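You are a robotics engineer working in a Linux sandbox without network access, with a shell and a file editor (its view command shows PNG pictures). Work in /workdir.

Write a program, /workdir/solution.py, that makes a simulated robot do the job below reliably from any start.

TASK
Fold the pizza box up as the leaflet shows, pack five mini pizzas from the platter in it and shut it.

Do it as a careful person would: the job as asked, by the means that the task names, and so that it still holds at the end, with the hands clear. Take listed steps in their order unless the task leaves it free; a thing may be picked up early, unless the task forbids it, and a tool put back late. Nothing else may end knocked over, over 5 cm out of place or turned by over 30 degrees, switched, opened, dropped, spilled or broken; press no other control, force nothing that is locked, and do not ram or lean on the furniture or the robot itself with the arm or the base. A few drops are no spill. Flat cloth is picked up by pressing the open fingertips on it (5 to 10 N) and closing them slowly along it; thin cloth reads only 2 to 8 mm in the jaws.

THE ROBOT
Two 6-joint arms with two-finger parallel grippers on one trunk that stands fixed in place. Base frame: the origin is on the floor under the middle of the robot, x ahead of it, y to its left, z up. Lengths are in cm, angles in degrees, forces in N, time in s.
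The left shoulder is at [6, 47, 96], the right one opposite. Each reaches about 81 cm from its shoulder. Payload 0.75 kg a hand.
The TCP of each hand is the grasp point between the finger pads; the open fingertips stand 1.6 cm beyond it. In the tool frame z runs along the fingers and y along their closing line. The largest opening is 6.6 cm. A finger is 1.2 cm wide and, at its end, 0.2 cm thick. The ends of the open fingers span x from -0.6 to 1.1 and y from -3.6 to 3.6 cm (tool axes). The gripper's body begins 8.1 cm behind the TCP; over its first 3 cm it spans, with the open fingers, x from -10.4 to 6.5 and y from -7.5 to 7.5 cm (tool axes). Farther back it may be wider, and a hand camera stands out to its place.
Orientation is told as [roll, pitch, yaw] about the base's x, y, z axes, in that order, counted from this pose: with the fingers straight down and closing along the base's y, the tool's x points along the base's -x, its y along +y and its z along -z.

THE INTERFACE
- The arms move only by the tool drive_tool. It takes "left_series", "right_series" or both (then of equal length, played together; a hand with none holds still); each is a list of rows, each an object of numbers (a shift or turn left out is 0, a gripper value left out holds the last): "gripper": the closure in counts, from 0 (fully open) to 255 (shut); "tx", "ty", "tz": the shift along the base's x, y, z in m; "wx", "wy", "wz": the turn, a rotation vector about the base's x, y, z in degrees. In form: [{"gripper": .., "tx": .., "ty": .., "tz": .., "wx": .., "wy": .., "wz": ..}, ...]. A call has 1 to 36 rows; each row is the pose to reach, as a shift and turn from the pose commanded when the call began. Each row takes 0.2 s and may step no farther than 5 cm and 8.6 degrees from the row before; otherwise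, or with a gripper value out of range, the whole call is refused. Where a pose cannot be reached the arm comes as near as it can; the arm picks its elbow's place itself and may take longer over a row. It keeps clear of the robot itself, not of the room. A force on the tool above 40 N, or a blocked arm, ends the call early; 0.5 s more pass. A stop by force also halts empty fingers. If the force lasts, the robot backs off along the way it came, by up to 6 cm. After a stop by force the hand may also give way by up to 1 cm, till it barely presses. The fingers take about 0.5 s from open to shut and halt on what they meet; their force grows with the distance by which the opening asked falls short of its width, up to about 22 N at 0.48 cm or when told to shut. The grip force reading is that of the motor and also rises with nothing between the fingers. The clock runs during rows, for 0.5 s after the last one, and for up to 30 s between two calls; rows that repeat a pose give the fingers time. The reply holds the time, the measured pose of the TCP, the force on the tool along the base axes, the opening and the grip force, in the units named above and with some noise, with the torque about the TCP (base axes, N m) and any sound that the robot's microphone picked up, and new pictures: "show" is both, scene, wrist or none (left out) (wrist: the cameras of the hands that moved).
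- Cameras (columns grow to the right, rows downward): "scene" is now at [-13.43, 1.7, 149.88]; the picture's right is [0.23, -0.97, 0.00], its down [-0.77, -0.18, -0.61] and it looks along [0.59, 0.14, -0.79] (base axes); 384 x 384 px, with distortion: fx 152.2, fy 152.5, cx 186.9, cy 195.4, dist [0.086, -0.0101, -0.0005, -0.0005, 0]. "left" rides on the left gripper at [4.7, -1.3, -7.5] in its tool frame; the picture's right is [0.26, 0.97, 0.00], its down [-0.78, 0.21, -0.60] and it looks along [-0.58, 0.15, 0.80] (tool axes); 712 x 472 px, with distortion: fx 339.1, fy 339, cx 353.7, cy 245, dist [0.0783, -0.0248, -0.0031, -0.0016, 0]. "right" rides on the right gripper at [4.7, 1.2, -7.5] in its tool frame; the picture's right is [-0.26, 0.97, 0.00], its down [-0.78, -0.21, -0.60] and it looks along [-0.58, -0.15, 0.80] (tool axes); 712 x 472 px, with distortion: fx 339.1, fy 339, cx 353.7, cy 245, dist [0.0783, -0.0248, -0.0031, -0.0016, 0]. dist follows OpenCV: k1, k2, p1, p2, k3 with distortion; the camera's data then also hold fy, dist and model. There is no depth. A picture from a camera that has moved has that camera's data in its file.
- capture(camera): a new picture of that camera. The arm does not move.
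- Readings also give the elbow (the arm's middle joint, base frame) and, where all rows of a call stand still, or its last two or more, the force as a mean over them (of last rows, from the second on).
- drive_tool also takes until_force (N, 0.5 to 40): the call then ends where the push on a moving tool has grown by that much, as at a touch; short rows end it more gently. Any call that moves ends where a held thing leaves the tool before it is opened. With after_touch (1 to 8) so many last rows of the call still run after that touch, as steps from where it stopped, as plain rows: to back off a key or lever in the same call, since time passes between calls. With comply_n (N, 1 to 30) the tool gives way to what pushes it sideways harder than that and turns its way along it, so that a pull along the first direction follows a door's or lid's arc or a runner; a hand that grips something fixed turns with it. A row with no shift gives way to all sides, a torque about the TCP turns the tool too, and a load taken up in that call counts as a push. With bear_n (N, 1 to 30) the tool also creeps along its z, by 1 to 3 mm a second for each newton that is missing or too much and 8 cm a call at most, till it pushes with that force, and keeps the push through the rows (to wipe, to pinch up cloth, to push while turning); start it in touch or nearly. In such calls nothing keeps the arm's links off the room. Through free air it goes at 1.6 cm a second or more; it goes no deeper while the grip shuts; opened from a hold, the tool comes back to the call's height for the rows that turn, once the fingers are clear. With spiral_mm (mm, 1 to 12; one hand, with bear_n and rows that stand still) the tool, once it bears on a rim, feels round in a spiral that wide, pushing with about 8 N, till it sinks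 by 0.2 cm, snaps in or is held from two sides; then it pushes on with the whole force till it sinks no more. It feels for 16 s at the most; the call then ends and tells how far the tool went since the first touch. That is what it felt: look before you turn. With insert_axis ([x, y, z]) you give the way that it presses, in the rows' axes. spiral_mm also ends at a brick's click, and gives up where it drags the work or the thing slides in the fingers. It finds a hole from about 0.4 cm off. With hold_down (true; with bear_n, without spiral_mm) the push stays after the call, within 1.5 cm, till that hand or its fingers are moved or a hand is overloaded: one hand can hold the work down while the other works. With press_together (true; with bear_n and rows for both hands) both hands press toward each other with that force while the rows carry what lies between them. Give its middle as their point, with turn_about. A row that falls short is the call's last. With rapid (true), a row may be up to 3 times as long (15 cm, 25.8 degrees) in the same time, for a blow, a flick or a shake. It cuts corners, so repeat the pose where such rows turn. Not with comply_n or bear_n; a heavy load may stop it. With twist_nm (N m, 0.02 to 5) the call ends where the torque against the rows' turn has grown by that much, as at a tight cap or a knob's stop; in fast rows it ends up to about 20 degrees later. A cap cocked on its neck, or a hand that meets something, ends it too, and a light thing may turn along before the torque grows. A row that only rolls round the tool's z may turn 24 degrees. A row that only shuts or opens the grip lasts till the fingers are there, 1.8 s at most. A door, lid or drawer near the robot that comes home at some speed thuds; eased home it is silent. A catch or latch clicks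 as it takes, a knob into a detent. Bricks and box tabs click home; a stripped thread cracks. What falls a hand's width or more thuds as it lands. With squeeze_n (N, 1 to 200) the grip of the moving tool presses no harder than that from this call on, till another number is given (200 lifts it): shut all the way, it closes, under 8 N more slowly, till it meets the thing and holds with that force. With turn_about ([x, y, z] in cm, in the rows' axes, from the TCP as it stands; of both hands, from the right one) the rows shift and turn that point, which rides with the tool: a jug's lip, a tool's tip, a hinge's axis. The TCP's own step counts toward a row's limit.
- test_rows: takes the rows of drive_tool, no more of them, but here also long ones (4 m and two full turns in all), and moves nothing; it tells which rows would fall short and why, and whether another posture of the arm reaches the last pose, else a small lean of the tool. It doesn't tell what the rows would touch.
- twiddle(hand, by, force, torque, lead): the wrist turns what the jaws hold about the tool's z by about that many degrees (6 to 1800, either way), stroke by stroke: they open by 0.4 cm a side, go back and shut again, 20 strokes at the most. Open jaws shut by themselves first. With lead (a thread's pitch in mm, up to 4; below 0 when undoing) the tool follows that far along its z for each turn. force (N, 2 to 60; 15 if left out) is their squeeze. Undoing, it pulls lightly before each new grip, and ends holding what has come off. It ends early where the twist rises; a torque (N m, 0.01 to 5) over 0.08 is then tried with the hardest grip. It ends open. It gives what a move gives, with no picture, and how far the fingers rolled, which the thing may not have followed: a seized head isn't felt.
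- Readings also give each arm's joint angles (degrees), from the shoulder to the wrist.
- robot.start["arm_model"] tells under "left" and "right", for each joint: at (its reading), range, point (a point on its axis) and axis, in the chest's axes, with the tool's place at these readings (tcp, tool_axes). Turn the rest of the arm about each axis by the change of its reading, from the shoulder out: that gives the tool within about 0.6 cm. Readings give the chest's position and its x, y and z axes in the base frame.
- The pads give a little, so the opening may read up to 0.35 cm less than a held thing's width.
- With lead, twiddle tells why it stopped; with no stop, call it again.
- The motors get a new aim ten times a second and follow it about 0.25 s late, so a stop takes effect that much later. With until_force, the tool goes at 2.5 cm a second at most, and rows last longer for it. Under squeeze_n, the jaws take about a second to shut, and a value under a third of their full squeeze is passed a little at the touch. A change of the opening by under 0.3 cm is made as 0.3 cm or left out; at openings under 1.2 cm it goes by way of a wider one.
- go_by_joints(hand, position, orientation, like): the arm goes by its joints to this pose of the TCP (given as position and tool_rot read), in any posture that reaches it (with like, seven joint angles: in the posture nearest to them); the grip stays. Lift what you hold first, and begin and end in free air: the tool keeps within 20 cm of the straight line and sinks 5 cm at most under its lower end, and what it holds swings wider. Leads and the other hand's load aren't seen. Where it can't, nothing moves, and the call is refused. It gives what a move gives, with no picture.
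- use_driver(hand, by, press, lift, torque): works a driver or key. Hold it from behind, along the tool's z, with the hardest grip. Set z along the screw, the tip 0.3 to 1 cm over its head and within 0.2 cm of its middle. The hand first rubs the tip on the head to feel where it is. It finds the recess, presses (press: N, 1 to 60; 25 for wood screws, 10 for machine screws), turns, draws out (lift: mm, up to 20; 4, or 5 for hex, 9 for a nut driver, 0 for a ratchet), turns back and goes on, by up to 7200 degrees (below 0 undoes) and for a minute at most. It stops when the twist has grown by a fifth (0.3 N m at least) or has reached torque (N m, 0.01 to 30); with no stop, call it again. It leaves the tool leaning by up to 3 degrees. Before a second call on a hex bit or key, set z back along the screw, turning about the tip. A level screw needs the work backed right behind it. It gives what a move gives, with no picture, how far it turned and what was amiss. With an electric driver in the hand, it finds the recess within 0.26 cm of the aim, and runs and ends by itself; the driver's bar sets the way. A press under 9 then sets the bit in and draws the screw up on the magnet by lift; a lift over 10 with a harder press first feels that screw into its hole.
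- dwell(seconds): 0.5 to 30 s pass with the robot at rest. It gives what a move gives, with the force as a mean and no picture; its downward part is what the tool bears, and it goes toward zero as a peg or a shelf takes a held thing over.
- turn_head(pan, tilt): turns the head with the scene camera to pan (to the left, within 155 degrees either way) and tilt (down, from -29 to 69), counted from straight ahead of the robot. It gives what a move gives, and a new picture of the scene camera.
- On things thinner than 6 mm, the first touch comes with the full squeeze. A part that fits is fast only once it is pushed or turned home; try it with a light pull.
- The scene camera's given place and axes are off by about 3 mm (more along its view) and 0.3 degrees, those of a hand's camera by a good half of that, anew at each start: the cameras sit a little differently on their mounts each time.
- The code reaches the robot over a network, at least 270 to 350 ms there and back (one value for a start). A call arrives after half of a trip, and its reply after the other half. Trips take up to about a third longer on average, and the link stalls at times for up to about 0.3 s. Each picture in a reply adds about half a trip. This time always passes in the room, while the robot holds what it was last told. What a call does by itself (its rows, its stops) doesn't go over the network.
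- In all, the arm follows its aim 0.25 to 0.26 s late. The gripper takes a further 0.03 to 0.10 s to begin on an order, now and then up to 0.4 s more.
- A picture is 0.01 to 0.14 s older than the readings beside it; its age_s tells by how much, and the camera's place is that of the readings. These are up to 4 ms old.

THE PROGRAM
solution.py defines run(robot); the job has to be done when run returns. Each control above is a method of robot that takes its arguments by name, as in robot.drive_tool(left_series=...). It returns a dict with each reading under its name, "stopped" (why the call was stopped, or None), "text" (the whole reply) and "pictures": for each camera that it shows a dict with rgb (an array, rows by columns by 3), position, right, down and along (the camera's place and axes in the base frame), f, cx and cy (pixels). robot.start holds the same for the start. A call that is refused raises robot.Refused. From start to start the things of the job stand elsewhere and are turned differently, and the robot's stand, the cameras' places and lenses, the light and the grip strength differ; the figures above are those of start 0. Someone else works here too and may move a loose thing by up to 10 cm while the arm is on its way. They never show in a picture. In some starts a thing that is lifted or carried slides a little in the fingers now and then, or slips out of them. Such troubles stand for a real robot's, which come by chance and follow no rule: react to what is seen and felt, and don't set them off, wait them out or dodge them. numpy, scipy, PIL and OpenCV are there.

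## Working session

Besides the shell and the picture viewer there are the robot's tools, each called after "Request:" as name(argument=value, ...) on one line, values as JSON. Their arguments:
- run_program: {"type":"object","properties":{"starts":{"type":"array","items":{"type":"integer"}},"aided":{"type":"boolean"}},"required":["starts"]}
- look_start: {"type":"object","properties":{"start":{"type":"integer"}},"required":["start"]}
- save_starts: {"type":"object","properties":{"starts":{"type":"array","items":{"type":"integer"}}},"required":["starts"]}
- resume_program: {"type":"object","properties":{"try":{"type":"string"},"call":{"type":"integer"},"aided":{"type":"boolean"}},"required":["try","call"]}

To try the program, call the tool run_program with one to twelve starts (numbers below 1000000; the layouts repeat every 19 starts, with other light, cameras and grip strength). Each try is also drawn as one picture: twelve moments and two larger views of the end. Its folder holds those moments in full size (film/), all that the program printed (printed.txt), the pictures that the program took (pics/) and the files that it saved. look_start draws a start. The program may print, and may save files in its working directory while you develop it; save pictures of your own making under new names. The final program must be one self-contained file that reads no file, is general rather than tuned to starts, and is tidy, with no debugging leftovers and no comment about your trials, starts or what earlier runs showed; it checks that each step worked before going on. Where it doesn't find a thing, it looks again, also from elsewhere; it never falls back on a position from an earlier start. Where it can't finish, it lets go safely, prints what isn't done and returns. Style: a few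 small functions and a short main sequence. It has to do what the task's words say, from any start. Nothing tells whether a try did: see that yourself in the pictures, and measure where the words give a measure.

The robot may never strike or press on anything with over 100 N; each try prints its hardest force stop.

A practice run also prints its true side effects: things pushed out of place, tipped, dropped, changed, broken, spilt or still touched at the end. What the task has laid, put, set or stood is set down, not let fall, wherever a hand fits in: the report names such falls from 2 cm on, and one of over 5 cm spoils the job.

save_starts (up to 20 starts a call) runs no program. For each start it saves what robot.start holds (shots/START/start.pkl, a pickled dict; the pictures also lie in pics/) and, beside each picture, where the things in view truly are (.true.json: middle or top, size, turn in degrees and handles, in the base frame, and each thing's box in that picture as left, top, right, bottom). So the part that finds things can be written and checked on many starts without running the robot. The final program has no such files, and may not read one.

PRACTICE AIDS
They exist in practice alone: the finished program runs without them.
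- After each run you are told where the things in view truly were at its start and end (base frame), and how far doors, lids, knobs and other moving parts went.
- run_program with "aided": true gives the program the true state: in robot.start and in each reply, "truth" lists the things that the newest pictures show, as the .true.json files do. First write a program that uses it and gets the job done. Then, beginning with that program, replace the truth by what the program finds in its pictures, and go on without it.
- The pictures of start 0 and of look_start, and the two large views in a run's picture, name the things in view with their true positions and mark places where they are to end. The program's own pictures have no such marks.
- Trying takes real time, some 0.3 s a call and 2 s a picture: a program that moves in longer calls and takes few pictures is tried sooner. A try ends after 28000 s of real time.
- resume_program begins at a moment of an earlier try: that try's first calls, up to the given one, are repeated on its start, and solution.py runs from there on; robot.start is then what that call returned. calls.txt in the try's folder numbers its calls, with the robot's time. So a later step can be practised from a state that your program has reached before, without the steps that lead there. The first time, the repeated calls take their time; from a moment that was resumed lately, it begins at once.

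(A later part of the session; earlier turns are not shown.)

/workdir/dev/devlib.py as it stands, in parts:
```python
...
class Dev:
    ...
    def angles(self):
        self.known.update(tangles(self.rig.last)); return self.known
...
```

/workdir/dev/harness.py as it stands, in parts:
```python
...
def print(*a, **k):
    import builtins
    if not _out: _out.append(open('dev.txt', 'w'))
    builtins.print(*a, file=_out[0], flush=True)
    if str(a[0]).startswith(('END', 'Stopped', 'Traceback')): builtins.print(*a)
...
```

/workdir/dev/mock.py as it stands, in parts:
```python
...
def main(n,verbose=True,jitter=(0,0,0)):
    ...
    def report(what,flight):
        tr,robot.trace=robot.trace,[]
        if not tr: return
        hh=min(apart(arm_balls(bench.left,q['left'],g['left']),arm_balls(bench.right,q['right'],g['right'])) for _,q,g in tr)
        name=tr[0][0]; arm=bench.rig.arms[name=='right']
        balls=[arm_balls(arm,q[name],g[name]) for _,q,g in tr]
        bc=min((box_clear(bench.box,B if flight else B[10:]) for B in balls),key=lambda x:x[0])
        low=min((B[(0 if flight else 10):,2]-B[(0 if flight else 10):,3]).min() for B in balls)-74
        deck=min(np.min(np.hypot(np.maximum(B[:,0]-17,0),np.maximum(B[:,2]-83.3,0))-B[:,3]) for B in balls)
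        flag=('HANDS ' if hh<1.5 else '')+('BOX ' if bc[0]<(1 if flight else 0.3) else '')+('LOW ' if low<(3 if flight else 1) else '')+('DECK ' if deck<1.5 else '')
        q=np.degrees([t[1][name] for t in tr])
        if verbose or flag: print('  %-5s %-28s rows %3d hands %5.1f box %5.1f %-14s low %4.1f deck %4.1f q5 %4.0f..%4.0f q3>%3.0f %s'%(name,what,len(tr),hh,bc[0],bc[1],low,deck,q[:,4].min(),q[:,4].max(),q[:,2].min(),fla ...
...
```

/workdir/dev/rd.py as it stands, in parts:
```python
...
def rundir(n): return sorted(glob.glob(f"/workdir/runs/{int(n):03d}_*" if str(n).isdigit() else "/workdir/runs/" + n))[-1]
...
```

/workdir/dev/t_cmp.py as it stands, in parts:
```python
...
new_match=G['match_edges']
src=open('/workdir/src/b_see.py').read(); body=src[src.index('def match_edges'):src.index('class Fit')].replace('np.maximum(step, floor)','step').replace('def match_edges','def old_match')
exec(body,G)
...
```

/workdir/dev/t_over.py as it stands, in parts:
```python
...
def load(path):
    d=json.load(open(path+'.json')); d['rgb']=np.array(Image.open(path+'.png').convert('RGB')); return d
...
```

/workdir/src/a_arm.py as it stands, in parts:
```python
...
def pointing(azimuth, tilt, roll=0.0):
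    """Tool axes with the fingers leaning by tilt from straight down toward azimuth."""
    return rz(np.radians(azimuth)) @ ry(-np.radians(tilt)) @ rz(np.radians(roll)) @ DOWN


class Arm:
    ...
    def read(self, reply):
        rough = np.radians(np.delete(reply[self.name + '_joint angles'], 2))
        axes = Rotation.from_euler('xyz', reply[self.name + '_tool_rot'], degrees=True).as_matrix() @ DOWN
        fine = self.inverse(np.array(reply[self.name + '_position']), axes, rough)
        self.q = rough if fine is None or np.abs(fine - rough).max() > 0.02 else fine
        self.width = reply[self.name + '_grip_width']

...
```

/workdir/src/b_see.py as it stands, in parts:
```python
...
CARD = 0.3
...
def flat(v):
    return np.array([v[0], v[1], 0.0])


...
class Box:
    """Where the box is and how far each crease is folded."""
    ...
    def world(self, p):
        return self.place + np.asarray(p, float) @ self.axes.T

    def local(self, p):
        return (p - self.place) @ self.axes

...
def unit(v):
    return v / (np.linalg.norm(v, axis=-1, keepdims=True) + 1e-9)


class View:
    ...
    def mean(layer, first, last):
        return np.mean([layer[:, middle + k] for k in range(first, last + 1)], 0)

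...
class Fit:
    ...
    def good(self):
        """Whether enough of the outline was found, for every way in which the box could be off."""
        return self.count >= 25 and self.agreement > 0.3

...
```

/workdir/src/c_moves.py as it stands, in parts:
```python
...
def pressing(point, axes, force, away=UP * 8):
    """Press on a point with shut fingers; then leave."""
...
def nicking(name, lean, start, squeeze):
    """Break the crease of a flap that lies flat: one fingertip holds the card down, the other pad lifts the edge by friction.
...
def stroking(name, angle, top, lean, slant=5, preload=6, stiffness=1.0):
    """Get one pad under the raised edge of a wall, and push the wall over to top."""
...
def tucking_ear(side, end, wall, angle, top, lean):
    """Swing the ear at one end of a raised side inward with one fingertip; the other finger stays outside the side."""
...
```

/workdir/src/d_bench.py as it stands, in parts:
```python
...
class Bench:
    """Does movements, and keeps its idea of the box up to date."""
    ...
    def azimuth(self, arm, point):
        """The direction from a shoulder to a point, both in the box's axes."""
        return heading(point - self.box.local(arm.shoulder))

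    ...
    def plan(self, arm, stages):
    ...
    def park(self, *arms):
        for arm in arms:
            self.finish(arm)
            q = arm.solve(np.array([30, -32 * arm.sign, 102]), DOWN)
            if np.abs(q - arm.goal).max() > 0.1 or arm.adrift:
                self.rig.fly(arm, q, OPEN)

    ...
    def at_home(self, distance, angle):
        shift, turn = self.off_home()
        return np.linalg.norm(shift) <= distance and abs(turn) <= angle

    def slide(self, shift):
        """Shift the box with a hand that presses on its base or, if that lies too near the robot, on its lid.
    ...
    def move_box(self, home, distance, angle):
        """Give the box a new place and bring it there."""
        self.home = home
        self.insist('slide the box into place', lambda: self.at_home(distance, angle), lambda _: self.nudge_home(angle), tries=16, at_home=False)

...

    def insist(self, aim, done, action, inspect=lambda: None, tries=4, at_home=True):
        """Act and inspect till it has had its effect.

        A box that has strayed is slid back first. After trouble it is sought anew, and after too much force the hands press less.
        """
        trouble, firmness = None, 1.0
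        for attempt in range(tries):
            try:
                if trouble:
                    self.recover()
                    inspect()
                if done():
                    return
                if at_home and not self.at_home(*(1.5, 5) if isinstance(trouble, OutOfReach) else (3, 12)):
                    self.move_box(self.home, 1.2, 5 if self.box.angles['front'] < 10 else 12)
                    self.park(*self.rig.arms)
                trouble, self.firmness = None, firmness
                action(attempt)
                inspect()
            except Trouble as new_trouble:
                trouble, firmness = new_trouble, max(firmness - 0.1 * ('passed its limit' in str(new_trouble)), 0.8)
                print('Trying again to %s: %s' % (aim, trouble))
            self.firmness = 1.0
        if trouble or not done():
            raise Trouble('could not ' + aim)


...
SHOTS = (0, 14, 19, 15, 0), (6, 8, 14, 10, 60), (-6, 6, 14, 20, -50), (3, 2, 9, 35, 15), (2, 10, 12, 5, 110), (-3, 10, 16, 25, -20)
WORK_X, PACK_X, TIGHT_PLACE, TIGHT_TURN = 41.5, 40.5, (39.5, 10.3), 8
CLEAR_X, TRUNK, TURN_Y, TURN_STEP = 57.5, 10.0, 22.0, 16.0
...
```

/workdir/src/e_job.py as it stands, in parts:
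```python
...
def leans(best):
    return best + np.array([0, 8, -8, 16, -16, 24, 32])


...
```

```bash
cd /workdir/dev; python3 - <<'E'
import numpy as np
np.set_printoptions(precision=3,suppress=True,linewidth=200)
for f in ('/tmp/cmp0.txt','/tmp/cmp1.txt'):
    rows=[l.split() for l in open(f) if l[:1]=='0']; A=np.array([[float(x) for x in r[2:]] for r in rows])
    for k,n in ((0,'old'),(6,'new')):
        B=A[:,k:k+6]; print(f,n,len(B),'not good',np.sum((B[:,1]<=0.3)|(B[:,0]<25)),'rms',np.sqrt((B[:,2:]**2).mean(0)),'max',np.abs(B[:,2:]).max(0),'agree',B[:,1].mean())
    for r,a in zip(rows,A):
        if abs(a[5]-a[11])>3 or np.abs(a[2:4]-a[8:10]).max()>0.15 or a[7]<0.35: print(*r)
E
grep -v "^0" /tmp/cmp1.txt /tmp/cmp0.txt | head
```

```text
/tmp/cmp0.txt old 87 not good 42 rms [0.325 0.307 0.667 0.873] max [0.48 0.83 1.73 4.33] agree 0.32298850574712656
/tmp/cmp0.txt new 87 not good 2 rms [0.332 0.313 0.63  0.739] max [0.52 0.83 1.73 3.24] agree 0.6501149425287356
073_start38 51 80.00 0.14 -0.22 -0.66 -1.68 0.00 99.00 0.22 -0.16 -0.69 -1.60 0.00
073_start76 49 79.00 0.14 -0.13 -0.67 -1.58 0.00 96.00 0.21 -0.09 -0.69 -1.52 0.00
073_start0 47 77.00 0.14 0.06 -0.78 -0.89 0.00 98.00 0.32 0.09 -0.80 -0.82 0.00
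/tmp/cmp1.txt old 163 not good 20 rms [0.352 0.611 0.705 1.539] max [0.9  3.42 1.48 7.05] agree 0.6179754601226993
/tmp/cmp1.txt new 163 not good 19 rms [0.351 0.61  0.704 1.534] max [0.89 3.42 1.48 7.05] agree 0.6204294478527607
069_start46 324 168.00 0.80 -0.00 0.14 0.43 1.34 165.00 0.77 0.03 0.17 0.26 4.63
069_start53 260 177.00 0.66 0.50 0.33 0.28 5.55 178.00 0.63 0.50 0.33 0.15 0.51
069_start55 131 146.00 0.29 -0.38 0.86 0.12 2.84 146.00 0.29 -0.38 0.86 0.12 2.84
069_start7 45 44.00 0.00 -0.35 3.42 0.73 0.00 44.00 0.00 -0.35 3.42 0.73 0.00
069_start7 139 88.00 0.21 -0.04 0.02 0.75 0.00 88.00 0.21 -0.04 0.02 0.75 0.00
069_start7 165 65.00 0.12 0.03 -0.11 0.78 0.00 65.00 0.12 0.03 -0.11 0.78 0.00
069_start7 186 64.00 0.12 0.07 -0.12 0.75 0.00 64.00 0.12 0.07 -0.12 0.75 0.00
069_start7 206 65.00 0.13 0.06 -0.15 0.80 0.00 65.00 0.13 0.06 -0.15 0.80 0.00
069_start7 227 65.00 0.12 0.05 -0.13 0.77 0.00 65.00 0.12 0.05 -0.13 0.77 0.00
069_start7 248 67.00 0.13 0.06 -0.12 0.82 0.00 67.00 0.13 0.06 -0.12 0.82 0.00
069_start7 268 66.00 0.13 0.05 -0.15 0.83 0.00 66.00 0.13 0.05 -0.15 0.83 0.00
069_start7 289 65.00 0.10 0.07 -0.13 0.76 0.00 65.00 0.10 0.07 -0.13 0.76 0.00
069_start7 310 65.00 0.13 0.07 -0.13 0.76 0.00 65.00 0.13 0.07 -0.13 0.76 0.00
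069_start7 330 64.00 0.11 0.08 -0.08 0.75 0.00 64.00 0.11 0.08 -0.08 0.75 0.00
069_start7 351 64.00 0.12 0.04 -0.13 0.80 0.00 64.00 0.12 0.04 -0.13 0.80 0.00
069_start7 372 66.00 0.13 0.04 -0.12 0.75 0.00 66.00 0.13 0.04 -0.12 0.75 0.00
069_start7 392 67.00 0.13 0.04 -0.14 0.80 0.00 67.00 0.13 0.04 -0.14 0.80 0.00
069_start7 413 65.00 0.13 0.05 -0.19 0.79 0.00 65.00 0.13 0.05 -0.19 0.79 0.00
069_start7 434 64.00 0.12 0.04 -0.13 0.75 0.00 64.00 0.12 0.04 -0.13 0.75 0.00
069_start7 454 65.00 0.12 0.05 -0.17 0.80 0.00 65.00 0.12 0.05 -0.17 0.80 0.00
069_start7 475 65.00 0.13 0.02 -0.12 0.76 0.00 65.00 0.13 0.02 -0.12 0.76 0.00
```

```bash
cd /workdir; python3 - <<'E'
s=open('src/b_see.py').read()
s=s.replace("""        \"\"\"Whether enough of the outline was found, for every way in which the box could be off.\"\"\"
        return self.count >= 25 and self.agreement > 0.3""","""        \"\"\"Whether enough of the outline was found, for every way in which the box could be off; many views need a smaller share.\"\"\"
        return self.count >= 25 and self.agreement > (0.3 if len(self.views) < 3 else 0.2)""")
open('src/b_see.py','w').write(s)
E
cat > dev/t_reach.py <<'E'
from newlib import *
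class R: pass
r=R(); r.start=pickle.load(open('/workdir/shots/0/start.pkl','rb'))
b=Bench(r); S=pickle.load(open(rundir('073_start76')+'/st_094.pkl','rb'))
for a,d in zip(b.rig.arms,S['arms']): a.error=d['error']
def ok(arm,movs):
    for k,m in enumerate(movs):
        try: b.plan(arm,m); return str(k)
        except OutOfReach: pass
    return '-'
ops={'nick':lambda: ok(b.right,(nicking('inner',lean,1.5,14) for lean in (0,4,-4,10,-10))),
 'fe+':lambda: ok(b.right,(tucking_ear(1,-1,70,0,145,lean) for lean in leans(30))),
 'front':lambda: ok(b.right,(stroking('front',3,115,lean,20,6,0.5) for lean in leans(0))),
 'holdR':lambda: ok(b.right,(pressing(np.array([0,-7,CARD]),pointing(b.azimuth(b.right,np.array([0,-7,CARD]))+10,38+m),20) for m in (0,5,10,15))),
 'side-':lambda: ok(b.left,(nicking('side-',lean,1.5,14) for lean in (0,4,-4,10,-10)))}
for yaw in (4,8,12):
    print('yaw',yaw,list(ops))
    for y in (12,11,10,9,8):
        out=[]
        for x in (37.5,38.5,39.5,40.5,41.5):
            b.box=Box([x,y,73.85],yaw); out.append(''.join(f() for f in ops.values()))
        print('  y',y,*out)
E
cd dev; timeout 550 python3 t_reach.py
```

```text
yaw 4 ['nick', 'fe+', 'front', 'holdR', 'side-']
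  y 12 31000 -1000 -3000 -5100 --100
  y 11 30000 31000 -1000 -3000 -5100
  y 10 10000 10000 31000 31000 -3000
  y 9 00000 00000 10000 31000 31000
  y 8 00000 00000 00000 10000 31000
yaw 8 ['nick', 'fe+', 'front', 'holdR', 'side-']
  y 12 33000 -5000 --100 --100 --100
  y 11 31000 33000 --000 --100 --100
  y 10 11000 31000 33000 3-000 --000
  y 9 00000 11000 11000 33000 3-000
  y 8 00000 00000 01000 11000 3-000
yaw 12 ['nick', 'fe+', 'front', 'holdR', 'side-']
  y 12 --000 --100 --100 --100 --300
  y 11 3-000 3-000 --000 --100 --100
  y 10 1-000 3-000 3-000 --000 --100
  y 9 01000 1-000 3-000 3-000 3-000
  y 8 01000 03000 1-000 3-000 3-000
```

```bash
cd /workdir; python3 - <<'E'
s=open('src/d_bench.py').read()
s=s.replace("41.5, 40.5, (39.5, 10.3), 8","41.5, 40.5, (38.3, 10.0), 5")
old=s[s.index("                if at_home and not self.at_home("):s.index("                trouble, self.firmness = None, firmness")]
s=s.replace(old,"""                if at_home:
                    self.put_back(trouble)
""")
s=s.replace("    def insist(self, aim","""    def put_back(self, trouble):
        \"\"\"Slide back a box that has strayed. One that is in its place, and yet beyond the right hand, is brought a little nearer.\"\"\"
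        beyond, turn = isinstance(trouble, OutOfReach), 5 if self.box.angles['front'] < 10 else 12
        if not self.at_home(*(1.5, turn) if beyond else (3, 12)):
            self.move_box(self.home, 1.2, turn)
        elif beyond and 'right' in str(trouble):
            self.slide(unit(flat(self.box.local(self.right.shoulder))) * 1.5)
        else:
            return
        self.park(*self.rig.arms)

    def insist(self, aim""")
open('src/d_bench.py','w').write(s)
s=open('dev/mock.py').read()
s=s.replace("        flag=('HANDS '","""        def slab(B):
            l=world['platter'].local(B[:,:3]); return (np.hypot(np.linalg.norm(np.maximum(np.abs(l[:,:2])-[7.8,12.5],0),axis=1),np.maximum(B[:,2]-76.8,0))-B[:,3]).min()
        pl=min(slab(B) for B in balls) if n%19==0 else 9
        flag=('PLATTER %.1f '%pl if pl<1.5 and not any(k in what for k in ('pack','pizza','push/','platter')) else '')+('HANDS '""")
open('dev/mock.py','w').write(s)
E
timeout 500 python3 dev/mock.py -v 0 2>&1 | cut -c1-190 > /tmp/mock0.txt; grep -n -E "^[a-z0]|TROUBLE|platter|PLATTER|choice|push |HANDS|BOX|LOW|DECK|Trying|!!|big|Error|Traceback" /tmp/mock0.txt | head -70
```

```text
1:lay_out calls 0 clock 0 pics 0
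19:   platter [48.1 -3.5 74.5] 45
20:   push left [39.3  5.3 74.3] [ 13.8 -13.8   0. ]
21:  left  fly push/push                rows  13 hands  29.0 box   9.0 inner/5        low  8.4 deck 16.2 q5   53..  79 q3> 83 
22:  left  push/push                    rows  11 hands  29.0 box   8.1 front ear-/10  low  7.8 deck 13.7 q5   42..  53 q3> 83 
23:  left  push/push                    rows  32 hands  24.7 box   7.8 inner/10       low  2.9 deck 14.4 q5   24..  48 q3> 41 
24:  left  fly platter_aside/park       rows  19 hands  25.1 box  17.8 inner/20       low 10.7 deck 21.2 q5   30..  81 q3> 57 
25:   platter [ 61.9 -17.3  74.5] 45.0
33:        (choice 3) nudge_home/swing
39:        (choice 2) nudge_home/swing
71:        (choice 2) lay_out/take_shots
86:raise_sides calls 83 clock 232 pics 24
88:        (choice 2) nick/once
100:  left  nick/once                    rows  12 hands  30.8 box   8.2 back ear-/10   low  8.5 deck  1.3 q5   38..  49 q3>110 DECK 
101:  left  nick/once                    rows   8 hands  33.4 box   8.1 back ear-/10   low  8.4 deck  1.5 q5   38..  40 q3>111 DECK 
110:  left  curl/once                    rows  12 hands  32.2 box   6.4 back ear-/10   low  7.6 deck  1.0 q5   25..  36 q3>118 DECK 
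111:  left  curl/once                    rows   6 hands  34.6 box   6.4 back ear-/10   low  7.6 deck  1.3 q5   25..  25 q3>119 DECK 
119:  left  curl/once                    rows  12 hands  32.2 box   5.1 side-/10       low  7.6 deck  1.4 q5   25..  37 q3>117 DECK 
173:tuck_ears calls 168 clock 496 pics 42
210:        (choice 4) tuck_ears/tuck_ear
214:raise_front calls 207 clock 598 pics 50
220:        (choice 4) raise_front
224:roll_front calls 215 clock 623 pics 52
237:        (choice 3) roll_front/roll
238:  right roll_front/roll              rows  19 hands   9.7 box   5.1 inner/10       low  9.2 deck 23.4 q5   37..  42 q3> 82 PLATTER 1.4 
257:raise_lid calls 246 clock 723 pics 55
374:pack calls 363 clock 1087 pics 79
376:        (choice 5) one_more/aim_at_pizza
389:        (choice 3) one_more/aim_at_pizza
402:        (choice 4) one_more/aim_at_pizza
427:        (choice 6) one_more/aim_at_pizza
439:shut calls 423 clock 1225 pics 99
470:tidy_up calls 455 clock 1317 pics 105
471:   push right [41.4 -6.3 76.5] [-1.7 19.9  0. ]
472:  right fly push_box/push            rows   9 hands  26.7 box   5.7 front/5        low 10.6 deck 16.2 q5   27..  63 q3> 75 
473:  right push_box/push                rows  11 hands  27.3 box   6.7 front/4        low 10.0 deck 17.0 q5   52..  63 q3> 75 
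474:  right push_box/push                rows  32 hands  15.9 box   1.4 lid/10         low  6.2 deck 15.2 q5   50..  56 q3> 33 
476:   platter [ 61.9 -17.3  74.5] 45.0
477:  right fly tidy_up/draw_platter     rows  16 hands  41.6 box  19.1 wing+/14       low  9.3 deck 23.1 q5   73..  81 q3> 34 
478:        (choice 2) tidy_up/draw_platter
479:  right tidy_up/draw_platter         rows  12 hands  46.2 box  20.2 wing+/4        low  8.2 deck 22.2 q5   62..  73 q3> 34 
480:  right tidy_up/draw_platter         rows  22 hands  30.7 box   9.2 wing+/8        low  8.2 deck 21.7 q5   55..  62 q3> 39 
481:  right tidy_up/draw_platter         rows   9 hands  27.6 box   9.2 wing+/8        low  8.2 deck 21.7 q5   56..  65 q3> 51 
483:   platter [48.1 -3.5 74.5] 45
484:0 done calls 467 clock 1356 pics 108 {'front': 90, 'top': 87, 'inner': 92, 'back': 88, 'lid': 94, 'flap': 86, 'side-': 90, 'front ear-': 90, 'back ear-': 94, 'wing-': 92, 'side+': 90, 'front
```

```bash
cd /workdir; sed -i 's/(38.3, 10.0), 5/(38.7, 10.0), 5/' src/d_bench.py; timeout 300 python3 dev/mock.py 0 3 2>&1 | cut -c1-170 | grep -v choice | tail -14; LIMIT=4200 dev/mk.sh -
```

```text
start 0
   platter [48.1 -3.5 74.5] 45
   push left [39.3  5.3 74.3] [ 14.1 -14.1   0. ]
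   platter [ 62.2 -17.6  74.5] 45.0
  left  curl/once                    rows  12 hands  32.1 box   6.4 back ear-/10   low  7.6 deck  1.4 q5   25..  37 q3>117 DECK 
  right roll_front/roll              rows  19 hands   9.7 box   5.1 inner/10       low  9.2 deck 23.4 q5   37..  42 q3> 82 PLATTER 1.4 
   push right [41.4 -6.3 76.5] [-1.7 19.9  0. ]
   platter [ 62.2 -17.6  74.5] 45.0
   platter [48.1 -3.5 74.5] 45
0 done calls 467 clock 1357 pics 108 
start 3
3 done calls 418 clock 1205 pics 95 
built
```

Request:
run_program(starts=[0,19,38,57,76,7], aided=true)

```text
start 0: the program ran to its end; ended at 2137 s after 795 calls; force stops 1, the hardest at 47 N; side effects: pizza board was pushed out of place; picture: runs/074_start0/film.png
truly, at the start (base frame, cm): pizza box middle [33.7, 33.1, 74.1], turned 31.0 degrees; mini pizza middle [48.1, -9.5, 76.0], turned 75.0 degrees; pizza box inside top [33.7, 33.3, 74.3], turned 31.0 degrees; mini pizza middle [45.1, 5.5, 76.0], turned -135.0 degrees; mini pizza middle [51.1, -0.5, 76.0], turned 5.0 degrees; mini pizza middle [42.1, -3.4, 76.0], turned -65.0 degrees; mini pizza middle [57.1, -6.6, 76.0], turned 145.0 degrees; pizza box front wall middle [40.2, 22.3, 74.1], turned to -0.0 degrees (shut 90.0, open 0.0); pizza box wall top middle [41.6, 20.0, 74.1], turned to 0.0 degrees (shut 90.0, open 0.0); pizza box inner wall middle [43.0, 17.7, 74.1], turned to 0.0 degrees (shut 90.0, open 0.0); pizza box left front ear middle [30.0, 16.0, 74.1], turned to -0.0 degrees (shut 90.0, open 0.0); pizza box left side middle [23.4, 26.9, 74.1], turned to 0.0 degrees (shut 90.0, open 0.0); pizza box right front ear middle [50.6, 28.4, 74.1], turned to -0.0 degrees (shut 90.0, open 0.0); pizza box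 right side middle [44.1, 39.3, 74.1], turned to 0.0 degrees (shut 90.0, open 0.0); pizza box back wall middle [27.3, 43.9, 74.1], turned to -0.0 degrees (shut 90.0, open 0.0); platter middle [48.1, -3.5, 74.6], turned -135.0 degrees
truly, at the end (base frame, cm): pizza box middle [39.2, 4.6, 74.1], turned -4.0 degrees; mini pizza middle [43.2, 9.0, 75.1], turned -37.0 degrees; pizza box inside top [39.2, 4.7, 74.3], turned -4.0 degrees; mini pizza middle [58.8, -8.0, 76.0], turned -134.0 degrees; mini pizza middle [64.9, -14.0, 76.0], turned 6.0 degrees; mini pizza middle [71.0, -19.9, 76.0], turned 146.0 degrees; mini pizza middle [62.1, -23.0, 76.0], turned 76.0 degrees; platter middle [62.0, -17.0, 74.6], turned -134.0 degrees; pizza box left lid wing middle [31.5, 28.8, 80.5], turned to 90.5 degrees (shut 90.0, open 0.0); pizza box lid flap middle [41.4, 38.2, 83.2], turned to 54.9 degrees (shut 90.0, open 0.0); pizza box right side middle [48.8, 3.9, 76.6], turned to 89.0 degrees (shut 90.0, open 0.0); pizza box lid middle [40.7, 28.4, 78.6], turned to -2.2 degrees (shut 90.0, open 0.0); pizza box wall top middle [38.5, -5.3, 79.0], turned to 87.2 degrees (shut 90.0, open 0.0); pizza box front wall middle [38.5, -5.6, 76.6], turned to 89.4 degrees (shut 90.0, open 0.0); pizza box inner wall middle [38.6, -4.9, 76.6], turned to 91.9 degrees (shut 90.0, open 0.0); pizza box right lid wing middle [49.7, 27.6, 80.5], turned to 95.6 degrees (shut 90.0, open 0.0)
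truly, parts that move: pizza box front wall turns from 90 (shut) to 0 (open) degrees: -0 at the start, -0.1 to 98.9 on the way, 89.4 at the end; pizza box wall top turns from 90 (shut) to 0 (open) degrees: 0 at the start, 0 to 87.3 on the way, 87.2 at the end; pizza box inner wall turns from 90 (shut) to 0 (open) degrees: 0 at the start, 0 to 115.6 on the way, 91.9 at the end; pizza box left front ear turns from 90 (shut) to 0 (open) degrees: -0 at the start, -3.4 to 139.7 on the way, 89.6 at the end; pizza box left side turns from 90 (shut) to 0 (open) degrees: 0 at the start, 0 to 136.4 on the way, 90.2 at the end; pizza box right front ear turns from 90 (shut) to 0 (open) degrees: -0 at the start, -4 to 140.3 on the way, 89.6 at the end; pizza box right side turns from 90 (shut) to 0 (open) degrees: 0 at the start, 0 to 136.8 on the way, 89 at the end; pizza box back wall turns from 90 (shut) to 0 (open) degrees: -0 at the start, -0.2 to 19.6 on the way, 19.2 at the end
Stopped: could not pack all the pizzas. Not done: pack, shut, tidy up.
END [39.2  4.6 -4. ] wing- 90 flap 55 side+ 89 lid -2 top 87 front 89 inner 92 wing+ 96

start 19: the program ran to its end; ended at 1224 s after 415 calls; force stops 1, the hardest at 40 N; side effects: pizza board was pushed out of place; picture: runs/074_start19/film.png
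truly, at the start (base frame, cm): pizza box middle [33.7, 33.1, 74.1], turned 31.0 degrees; mini pizza middle [48.1, -9.5, 76.0], turned 75.0 degrees; pizza box inside top [33.7, 33.3, 74.3], turned 31.0 degrees; mini pizza middle [45.1, 5.5, 76.0], turned -135.0 degrees; mini pizza middle [51.1, -0.5, 76.0], turned 5.0 degrees; mini pizza middle [42.1, -3.4, 76.0], turned -65.0 degrees; mini pizza middle [57.1, -6.6, 76.0], turned 145.0 degrees; pizza box front wall middle [40.2, 22.3, 74.1], turned to -0.0 degrees (shut 90.0, open 0.0); pizza box wall top middle [41.6, 20.0, 74.1], turned to 0.0 degrees (shut 90.0, open 0.0); pizza box inner wall middle [43.0, 17.7, 74.1], turned to 0.0 degrees (shut 90.0, open 0.0); pizza box left front ear middle [30.0, 16.0, 74.1], turned to -0.0 degrees (shut 90.0, open 0.0); pizza box left side middle [23.4, 26.9, 74.1], turned to 0.0 degrees (shut 90.0, open 0.0); pizza box right front ear middle [50.6, 28.4, 74.1], turned to -0.0 degrees (shut 90.0, open 0.0); pizza box right side middle [44.1, 39.3, 74.1], turned to 0.0 degrees (shut 90.0, open 0.0); platter middle [48.1, -3.5, 74.6], turned -135.0 degrees; pizza box back wall middle [27.3, 43.9, 74.1], turned to -0.0 degrees (shut 90.0, open 0.0)
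truly, at the end (base frame, cm): pizza box middle [41.2, 2.7, 74.2], turned 7.0 degrees; mini pizza middle [62.0, -23.2, 76.0], turned 75.0 degrees; pizza box inside top [41.2, 2.9, 74.3], turned 7.0 degrees; mini pizza middle [58.8, -8.2, 76.0], turned -135.0 degrees; mini pizza middle [64.9, -14.2, 76.0], turned 5.0 degrees; mini pizza middle [55.9, -17.1, 76.0], turned -65.0 degrees; mini pizza middle [70.9, -20.2, 76.0], turned 145.0 degrees; pizza box left front ear middle [35.1, -8.4, 77.1], turned to 81.2 degrees (shut 90.0, open 0.0); pizza box inner wall middle [42.5, -8.3, 79.4], turned to 61.2 degrees (shut 90.0, open 0.0); pizza box right front ear middle [49.7, -6.6, 77.1], turned to 83.2 degrees (shut 90.0, open 0.0); pizza box left side middle [31.1, 1.5, 76.5], turned to 78.2 degrees (shut 90.0, open 0.0); pizza box wall top middle [42.7, -10.5, 78.1], turned to 46.3 degrees (shut 90.0, open 0.0); pizza box front wall middle [42.6, -9.0, 76.0], turned to 48.7 degrees (shut 90.0, open 0.0); pizza box right side middle [51.3, 3.9, 76.5], turned to 77.1 degrees (shut 90.0, open 0.0); pizza box left back ear middle [32.6, 11.5, 77.0], turned to 92.2 degrees (shut 90.0, open 0.0); pizza box right back ear middle [47.6, 13.3, 77.1], turned to 90.1 degrees (shut 90.0, open 0.0)
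truly, parts that move: pizza box front wall turns from 90 (shut) to 0 (open) degrees: -0 at the start, -0.1 to 99 on the way, 48.7 at the end; pizza box wall top turns from 90 (shut) to 0 (open) degrees: 0 at the start, 0 to 93 on the way, 46.3 at the end; pizza box inner wall turns from 90 (shut) to 0 (open) degrees: 0 at the start, 0 to 117.9 on the way, 61.2 at the end; pizza box left front ear turns from 90 (shut) to 0 (open) degrees: -0 at the start, -2.6 to 141.3 on the way, 81.2 at the end; pizza box left side turns from 90 (shut) to 0 (open) degrees: 0 at the start, 0 to 136 on the way, 78.2 at the end; pizza box right front ear turns from 90 (shut) to 0 (open) degrees: -0 at the start, -1.9 to 147.3 on the way, 83.2 at the end; pizza box right side turns from 90 (shut) to 0 (open) degrees: 0 at the start, 0 to 135.5 on the way, 77.1 at the end; pizza box back wall turns from 90 (shut) to 0 (open) degrees: -0 at the start, -0.5 to 0.5 on the way, -0 at the end
Stopped: could not roll the front wall. Not done: roll front, raise lid, pack, shut, tidy up.
END [41.2  2.7  7. ] fe- 81 inner 61 fe+ 83 side- 78 top 46 front 49 side+ 77 be- 92 be+ 90

start 38: the program ran to its end; ended at 1836 s after 631 calls; force stops 0; side effects: pizza board was pushed out of place; picture: runs/074_start38/film.png
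truly, at the start (base frame, cm): pizza box middle [33.7, 33.1, 74.1], turned 31.0 degrees; mini pizza middle [48.1, -9.5, 76.0], turned 75.0 degrees; pizza box inside top [33.7, 33.3, 74.3], turned 31.0 degrees; mini pizza middle [45.1, 5.5, 76.0], turned -135.0 degrees; mini pizza middle [51.1, -0.5, 76.0], turned 5.0 degrees; mini pizza middle [42.1, -3.4, 76.0], turned -65.0 degrees; mini pizza middle [57.1, -6.6, 76.0], turned 145.0 degrees; pizza box front wall middle [40.2, 22.3, 74.1], turned to -0.0 degrees (shut 90.0, open 0.0); platter middle [48.1, -3.5, 74.6], turned -135.0 degrees; pizza box wall top middle [41.6, 20.0, 74.1], turned to 0.0 degrees (shut 90.0, open 0.0); pizza box left front ear middle [30.0, 16.0, 74.1], turned to -0.0 degrees (shut 90.0, open 0.0); pizza box inner wall middle [43.0, 17.7, 74.1], turned to 0.0 degrees (shut 90.0, open 0.0); pizza box left side middle [23.4, 26.9, 74.1], turned to 0.0 degrees (shut 90.0, open 0.0); pizza box right front ear middle [50.6, 28.4, 74.1], turned to -0.0 degrees (shut 90.0, open 0.0); pizza box right side middle [44.1, 39.3, 74.1], turned to 0.0 degrees (shut 90.0, open 0.0); pizza box back wall middle [27.3, 43.9, 74.1], turned to -0.0 degrees (shut 90.0, open 0.0)
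truly, at the end (base frame, cm): pizza box middle [41.9, 4.5, 74.2], turned 15.0 degrees; mini pizza middle [62.6, -23.1, 76.0], turned 76.0 degrees; pizza box inside top [41.9, 4.6, 74.3], turned 15.0 degrees; mini pizza middle [59.2, -8.2, 76.0], turned -134.0 degrees; mini pizza middle [65.3, -14.0, 76.0], turned 6.0 degrees; mini pizza middle [56.4, -17.1, 76.0], turned -64.0 degrees; mini pizza middle [71.4, -19.9, 76.0], turned 146.0 degrees; pizza box left lid wing middle [24.6, 25.6, 74.2], turned to 0.9 degrees (shut 90.0, open 0.0); pizza box lid flap middle [32.5, 38.5, 75.8], turned to 57.4 degrees (shut 90.0, open 0.0); pizza box lid middle [35.3, 28.2, 74.2], turned to -0.0 degrees (shut 90.0, open 0.0); pizza box right lid wing middle [43.9, 30.9, 76.0], turned to 96.9 degrees (shut 90.0, open 0.0); pizza box left back ear middle [32.6, 12.1, 76.5], turned to 90.7 degrees (shut 90.0, open 0.0); pizza box back wall middle [38.6, 16.6, 74.2], turned to 0.0 degrees (shut 90.0, open 0.0); pizza box right back ear middle [46.0, 15.8, 76.6], turned to 90.9 degrees (shut 90.0, open 0.0); pizza box left side middle [32.6, 1.9, 76.6], turned to 90.7 degrees (shut 90.0, open 0.0); pizza box wall top middle [44.5, -5.0, 79.0], turned to 88.9 degrees (shut 90.0, open 0.0)
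truly, parts that move: pizza box front wall turns from 90 (shut) to 0 (open) degrees: -0 at the start, -0.1 to 99 on the way, 89.4 at the end; pizza box wall top turns from 90 (shut) to 0 (open) degrees: 0 at the start, -1.1 to 89.3 on the way, 88.9 at the end; pizza box left front ear turns from 90 (shut) to 0 (open) degrees: -0 at the start, -1 to 143.2 on the way, 89.6 at the end; pizza box inner wall turns from 90 (shut) to 0 (open) degrees: 0 at the start, 0 to 119 on the way, 90.3 at the end; pizza box left side turns from 90 (shut) to 0 (open) degrees: 0 at the start, 0 to 134.6 on the way, 90.7 at the end; pizza box right front ear turns from 90 (shut) to 0 (open) degrees: -0 at the start, -6.5 to 142.1 on the way, 89.6 at the end; pizza box right side turns from 90 (shut) to 0 (open) degrees: 0 at the start, 0 to 139.2 on the way, 89.1 at the end; pizza box back wall turns from 90 (shut) to 0 (open) degrees: -0 at the start, -0.5 to 1.1 on the way, 0 at the end
Stopped: could not lift the edge of the wing-. Not done: raise lid, pack, shut, tidy up.
END [41.9  4.5 15. ] wing- 1 flap 57 lid -0 wing+ 97 be- 91 back 0 be+ 91 side- 91 top 89

start 57: the program ran to its end; ended at 1924 s after 729 calls; force stops 1, the hardest at 47 N; side effects: pizza board was pushed out of place; picture: runs/074_start57/film.png
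truly, at the start (base frame, cm): pizza box middle [33.7, 33.1, 74.1], turned 31.0 degrees; mini pizza middle [48.1, -9.5, 76.0], turned 75.0 degrees; pizza box inside top [33.7, 33.3, 74.3], turned 31.0 degrees; mini pizza middle [45.1, 5.5, 76.0], turned -135.0 degrees; mini pizza middle [51.1, -0.5, 76.0], turned 5.0 degrees; mini pizza middle [42.1, -3.4, 76.0], turned -65.0 degrees; mini pizza middle [57.1, -6.6, 76.0], turned 145.0 degrees; pizza box front wall middle [40.2, 22.3, 74.1], turned to -0.0 degrees (shut 90.0, open 0.0); pizza box wall top middle [41.6, 20.0, 74.1], turned to 0.0 degrees (shut 90.0, open 0.0); pizza box inner wall middle [43.0, 17.7, 74.1], turned to 0.0 degrees (shut 90.0, open 0.0); pizza box right front ear middle [50.6, 28.4, 74.1], turned to -0.0 degrees (shut 90.0, open 0.0); pizza box left front ear middle [30.0, 16.0, 74.1], turned to -0.0 degrees (shut 90.0, open 0.0); pizza box right side middle [44.1, 39.3, 74.1], turned to 0.0 degrees (shut 90.0, open 0.0); pizza box left side middle [23.4, 26.9, 74.1], turned to 0.0 degrees (shut 90.0, open 0.0); leaflet middle [58.6, 48.1, 87.3], turned -57.0 degrees; platter middle [48.1, -3.5, 74.6], turned -135.0 degrees
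truly, at the end (base frame, cm): pizza box middle [40.7, 4.0, 74.1], turned -1.0 degrees; mini pizza middle [62.3, -23.1, 76.0], turned 76.0 degrees; pizza box inside top [40.7, 4.1, 74.3], turned -1.0 degrees; mini pizza middle [58.9, -8.1, 76.0], turned -134.0 degrees; mini pizza middle [65.0, -14.1, 76.0], turned 6.0 degrees; mini pizza middle [56.1, -17.1, 76.0], turned -64.0 degrees; mini pizza middle [71.1, -20.0, 76.0], turned 146.0 degrees; platter middle [62.1, -17.1, 74.6], turned -134.0 degrees; pizza box right side middle [50.3, 3.8, 76.6], turned to 89.1 degrees (shut 90.0, open 0.0); pizza box wall top middle [40.5, -5.9, 79.0], turned to 89.7 degrees (shut 90.0, open 0.0); pizza box front wall middle [40.5, -6.2, 76.6], turned to 89.4 degrees (shut 90.0, open 0.0); pizza box inner wall middle [40.5, -5.5, 76.6], turned to 89.5 degrees (shut 90.0, open 0.0); pizza box left lid wing middle [31.9, 27.7, 80.7], turned to 90.3 degrees (shut 90.0, open 0.0); pizza box lid flap middle [41.2, 37.5, 83.7], turned to 56.1 degrees (shut 90.0, open 0.0); pizza box lid middle [41.1, 27.8, 78.8], turned to -1.6 degrees (shut 90.0, open 0.0); pizza box right back ear middle [47.8, 13.5, 76.6], turned to 92.7 degrees (shut 90.0, open 0.0)
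truly, parts that move: pizza box front wall turns from 90 (shut) to 0 (open) degrees: -0 at the start, -0.1 to 100 on the way, 89.4 at the end; pizza box wall top turns from 90 (shut) to 0 (open) degrees: 0 at the start, 0 to 95.3 on the way, 89.7 at the end; pizza box inner wall turns from 90 (shut) to 0 (open) degrees: 0 at the start, 0 to 114.4 on the way, 89.5 at the end; pizza box right front ear turns from 90 (shut) to 0 (open) degrees: -0 at the start, -0 to 142.1 on the way, 89.6 at the end; pizza box left front ear turns from 90 (shut) to 0 (open) degrees: -0 at the start, -2 to 140.2 on the way, 89.6 at the end; pizza box right side turns from 90 (shut) to 0 (open) degrees: 0 at the start, 0 to 130.1 on the way, 89.1 at the end; pizza box left side turns from 90 (shut) to 0 (open) degrees: 0 at the start, 0 to 135.6 on the way, 89.2 at the end; pizza box back wall turns from 90 (shut) to 0 (open) degrees: -0 at the start, -0.3 to 19.9 on the way, 19.9 at the end
Stopped: could not pack all the pizzas. Not done: pack, shut, tidy up.
END [40.7  4.  -1. ] side+ 89 top 90 front 89 inner 90 wing- 90 flap 56 lid -2 be+ 93

start 76: the program ran to its end; ended at 2056 s after 762 calls; force stops 0; side effects: pizza board was pushed out of place; picture: runs/074_start76/film.png
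truly, at the start (base frame, cm): pizza box middle [33.7, 33.1, 74.1], turned 31.0 degrees; mini pizza middle [48.1, -9.5, 76.0], turned 75.0 degrees; pizza box inside top [33.7, 33.3, 74.3], turned 31.0 degrees; mini pizza middle [45.1, 5.5, 76.0], turned -135.0 degrees; mini pizza middle [51.1, -0.5, 76.0], turned 5.0 degrees; mini pizza middle [42.1, -3.4, 76.0], turned -65.0 degrees; mini pizza middle [57.1, -6.6, 76.0], turned 145.0 degrees; pizza box right side middle [44.1, 39.3, 74.1], turned to 0.0 degrees (shut 90.0, open 0.0); pizza box right front ear middle [50.6, 28.4, 74.1], turned to -0.0 degrees (shut 90.0, open 0.0); pizza box front wall middle [40.2, 22.3, 74.1], turned to -0.0 degrees (shut 90.0, open 0.0); pizza box wall top middle [41.6, 20.0, 74.1], turned to 0.0 degrees (shut 90.0, open 0.0); leaflet middle [58.6, 48.1, 87.3], turned -57.0 degrees; pizza box inner wall middle [43.0, 17.7, 74.1], turned to 0.0 degrees (shut 90.0, open 0.0); platter middle [48.1, -3.5, 74.6], turned -135.0 degrees; pizza box right back ear middle [37.6, 50.1, 74.1], turned to 0.0 degrees (shut 90.0, open 0.0); pizza box back wall middle [27.3, 43.9, 74.1], turned to -0.0 degrees (shut 90.0, open 0.0)
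truly, at the end (base frame, cm): pizza box middle [39.5, 4.7, 74.1], turned -1.0 degrees; mini pizza middle [43.4, 9.5, 75.1], turned -34.0 degrees; pizza box inside top [39.5, 4.8, 74.3], turned -1.0 degrees; mini pizza middle [58.8, -8.2, 76.0], turned -134.0 degrees; mini pizza middle [64.9, -14.2, 76.0], turned 6.0 degrees; mini pizza middle [70.9, -20.1, 76.0], turned 146.0 degrees; mini pizza middle [62.1, -23.2, 76.0], turned 75.0 degrees; platter middle [61.9, -17.1, 74.6], turned -135.0 degrees; pizza box right side middle [49.2, 4.5, 76.6], turned to 89.0 degrees (shut 90.0, open 0.0); pizza box wall top middle [39.3, -5.2, 79.0], turned to 87.2 degrees (shut 90.0, open 0.0); pizza box front wall middle [39.3, -5.5, 76.6], turned to 89.4 degrees (shut 90.0, open 0.0); pizza box inner wall middle [39.3, -4.8, 76.6], turned to 92.0 degrees (shut 90.0, open 0.0); pizza box left lid wing middle [30.8, 28.5, 80.5], turned to 90.4 degrees (shut 90.0, open 0.0); pizza box lid flap middle [40.2, 38.4, 83.3], turned to 55.5 degrees (shut 90.0, open 0.0); pizza box lid middle [40.0, 28.6, 78.6], turned to -2.2 degrees (shut 90.0, open 0.0); pizza box right back ear middle [46.7, 14.2, 76.6], turned to 92.5 degrees (shut 90.0, open 0.0)
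truly, parts that move: pizza box right side turns from 90 (shut) to 0 (open) degrees: 0 at the start, 0 to 138.3 on the way, 89 at the end; pizza box right front ear turns from 90 (shut) to 0 (open) degrees: -0 at the start, -4.5 to 141.4 on the way, 89.6 at the end; pizza box front wall turns from 90 (shut) to 0 (open) degrees: -0 at the start, -0.1 to 98.7 on the way, 89.4 at the end; pizza box wall top turns from 90 (shut) to 0 (open) degrees: 0 at the start, 0 to 87.2 on the way, 87.2 at the end; pizza box inner wall turns from 90 (shut) to 0 (open) degrees: 0 at the start, 0 to 118.8 on the way, 92 at the end; pizza box right back ear turns from 90 (shut) to 0 (open) degrees: 0 at the start, -4.6 to 172 on the way, 92.5 at the end; pizza box back wall turns from 90 (shut) to 0 (open) degrees: -0 at the start, -0.5 to 19.7 on the way, 19.3 at the end; pizza box left side turns from 90 (shut) to 0 (open) degrees: 0 at the start, 0 to 140.1 on the way, 90.9 at the end
Stopped: could not pack all the pizzas. Not done: pack, shut, tidy up.
END [39.5  4.7 -1. ] side+ 89 top 87 front 89 inner 92 wing- 90 flap 56 lid -2 be+ 92

start 7: the program ran to its end; ended at 1852 s after 626 calls; force stops 0; side effects: none; picture: runs/074_start7/film.png
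truly, at the start (base frame, cm): pizza box middle [30.2, 18.2, 74.1], turned -175.0 degrees; mini pizza middle [36.9, -29.5, 76.0], turned -63.0 degrees; pizza box inside top [30.2, 18.0, 74.3], turned -175.0 degrees; mini pizza middle [32.2, -37.6, 76.0], turned 7.0 degrees; mini pizza middle [45.5, -29.9, 76.0], turned 157.0 degrees; mini pizza middle [49.2, -38.6, 76.0], turned 87.0 degrees; mini pizza middle [40.7, -38.1, 76.0], turned -133.0 degrees; pizza box back wall middle [31.2, 5.6, 74.1], turned to -0.0 degrees (shut 90.0, open 0.0); pizza box lid middle [32.2, -6.4, 74.1], turned to 0.0 degrees (shut 90.0, open 0.0); pizza box right lid wing middle [21.2, -7.6, 74.1], turned to 0.0 degrees (shut 90.0, open 0.0); pizza box left back ear middle [43.2, 6.7, 74.1], turned to 0.0 degrees (shut 90.0, open 0.0); pizza box left lid wing middle [43.3, -5.8, 74.1], turned to 0.0 degrees (shut 90.0, open 0.0); pizza box right side middle [18.1, 17.2, 74.1], turned to 0.0 degrees (shut 90.0, open 0.0); pizza box lid flap middle [33.1, -17.9, 74.1], turned to 0.0 degrees (shut 90.0, open 0.0); platter middle [40.9, -33.9, 74.6], turned 87.0 degrees; pizza box left side middle [42.2, 19.2, 74.1], turned to 0.0 degrees (shut 90.0, open 0.0)
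truly, at the end (base frame, cm): pizza box middle [39.6, -1.3, 74.1], turned -2.0 degrees; pizza box inside top [39.6, -1.1, 74.3], turned -2.0 degrees; platter middle [40.9, -33.9, 74.6], turned 87.0 degrees; pizza box wall top middle [39.2, -11.1, 79.0], turned to 86.9 degrees (shut 90.0, open 0.0); pizza box left front ear middle [32.5, -10.9, 76.6], turned to 89.6 degrees (shut 90.0, open 0.0); pizza box front wall middle [39.2, -11.5, 76.6], turned to 89.4 degrees (shut 90.0, open 0.0); pizza box left back ear middle [33.0, 8.8, 76.6], turned to 90.4 degrees (shut 90.0, open 0.0); pizza box inner wall middle [39.2, -10.8, 76.6], turned to 92.3 degrees (shut 90.0, open 0.0); pizza box lid flap middle [39.2, -10.3, 76.3], turned to 85.9 degrees (shut 90.0, open 0.0); pizza box back wall middle [39.9, 8.9, 76.6], turned to 88.1 degrees (shut 90.0, open 0.0); pizza box right back ear middle [46.9, 8.2, 76.6], turned to 90.3 degrees (shut 90.0, open 0.0); pizza box left side middle [29.9, -0.9, 76.6], turned to 89.5 degrees (shut 90.0, open 0.0); pizza box lid middle [39.6, -0.6, 78.6], turned to 93.9 degrees (shut 90.0, open 0.0); pizza box left lid wing middle [30.4, -0.6, 76.7], turned to 89.7 degrees (shut 90.0, open 0.0); pizza box right lid wing middle [48.6, -1.2, 76.7], turned to 95.1 degrees (shut 90.0, open 0.0); pizza box right side middle [49.2, -1.7, 76.6], turned to 89.5 degrees (shut 90.0, open 0.0)
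truly, parts that move: pizza box back wall turns from 90 (shut) to 0 (open) degrees: -0 at the start, -0.7 to 90.5 on the way, 88.1 at the end; pizza box lid turns from 90 (shut) to 0 (open) degrees: 0 at the start, -2.4 to 93.9 on the way, 93.9 at the end; pizza box right lid wing turns from 90 (shut) to 0 (open) degrees: 0 at the start, 0 to 172 on the way, 95.1 at the end; pizza box left back ear turns from 90 (shut) to 0 (open) degrees: 0 at the start, -2.1 to 172 on the way, 90.4 at the end; pizza box left lid wing turns from 90 (shut) to 0 (open) degrees: 0 at the start, 0 to 172 on the way, 89.7 at the end; pizza box right side turns from 90 (shut) to 0 (open) degrees: 0 at the start, 0 to 137.8 on the way, 89.5 at the end; pizza box lid flap turns from 90 (shut) to 0 (open) degrees: 0 at the start, 0 to 111.3 on the way, 85.9 at the end; pizza box left side turns from 90 (shut) to 0 (open) degrees: 0 at the start, 0 to 135.6 on the way, 89.5 at the end
END [39.6 -1.3 -2. ] top 87 fe- 90 front 89 be- 90 inner 92 flap 86 back 88 be+ 90 side- 90 wing- 90 lid 94 wing+ 95 side+ 90
```

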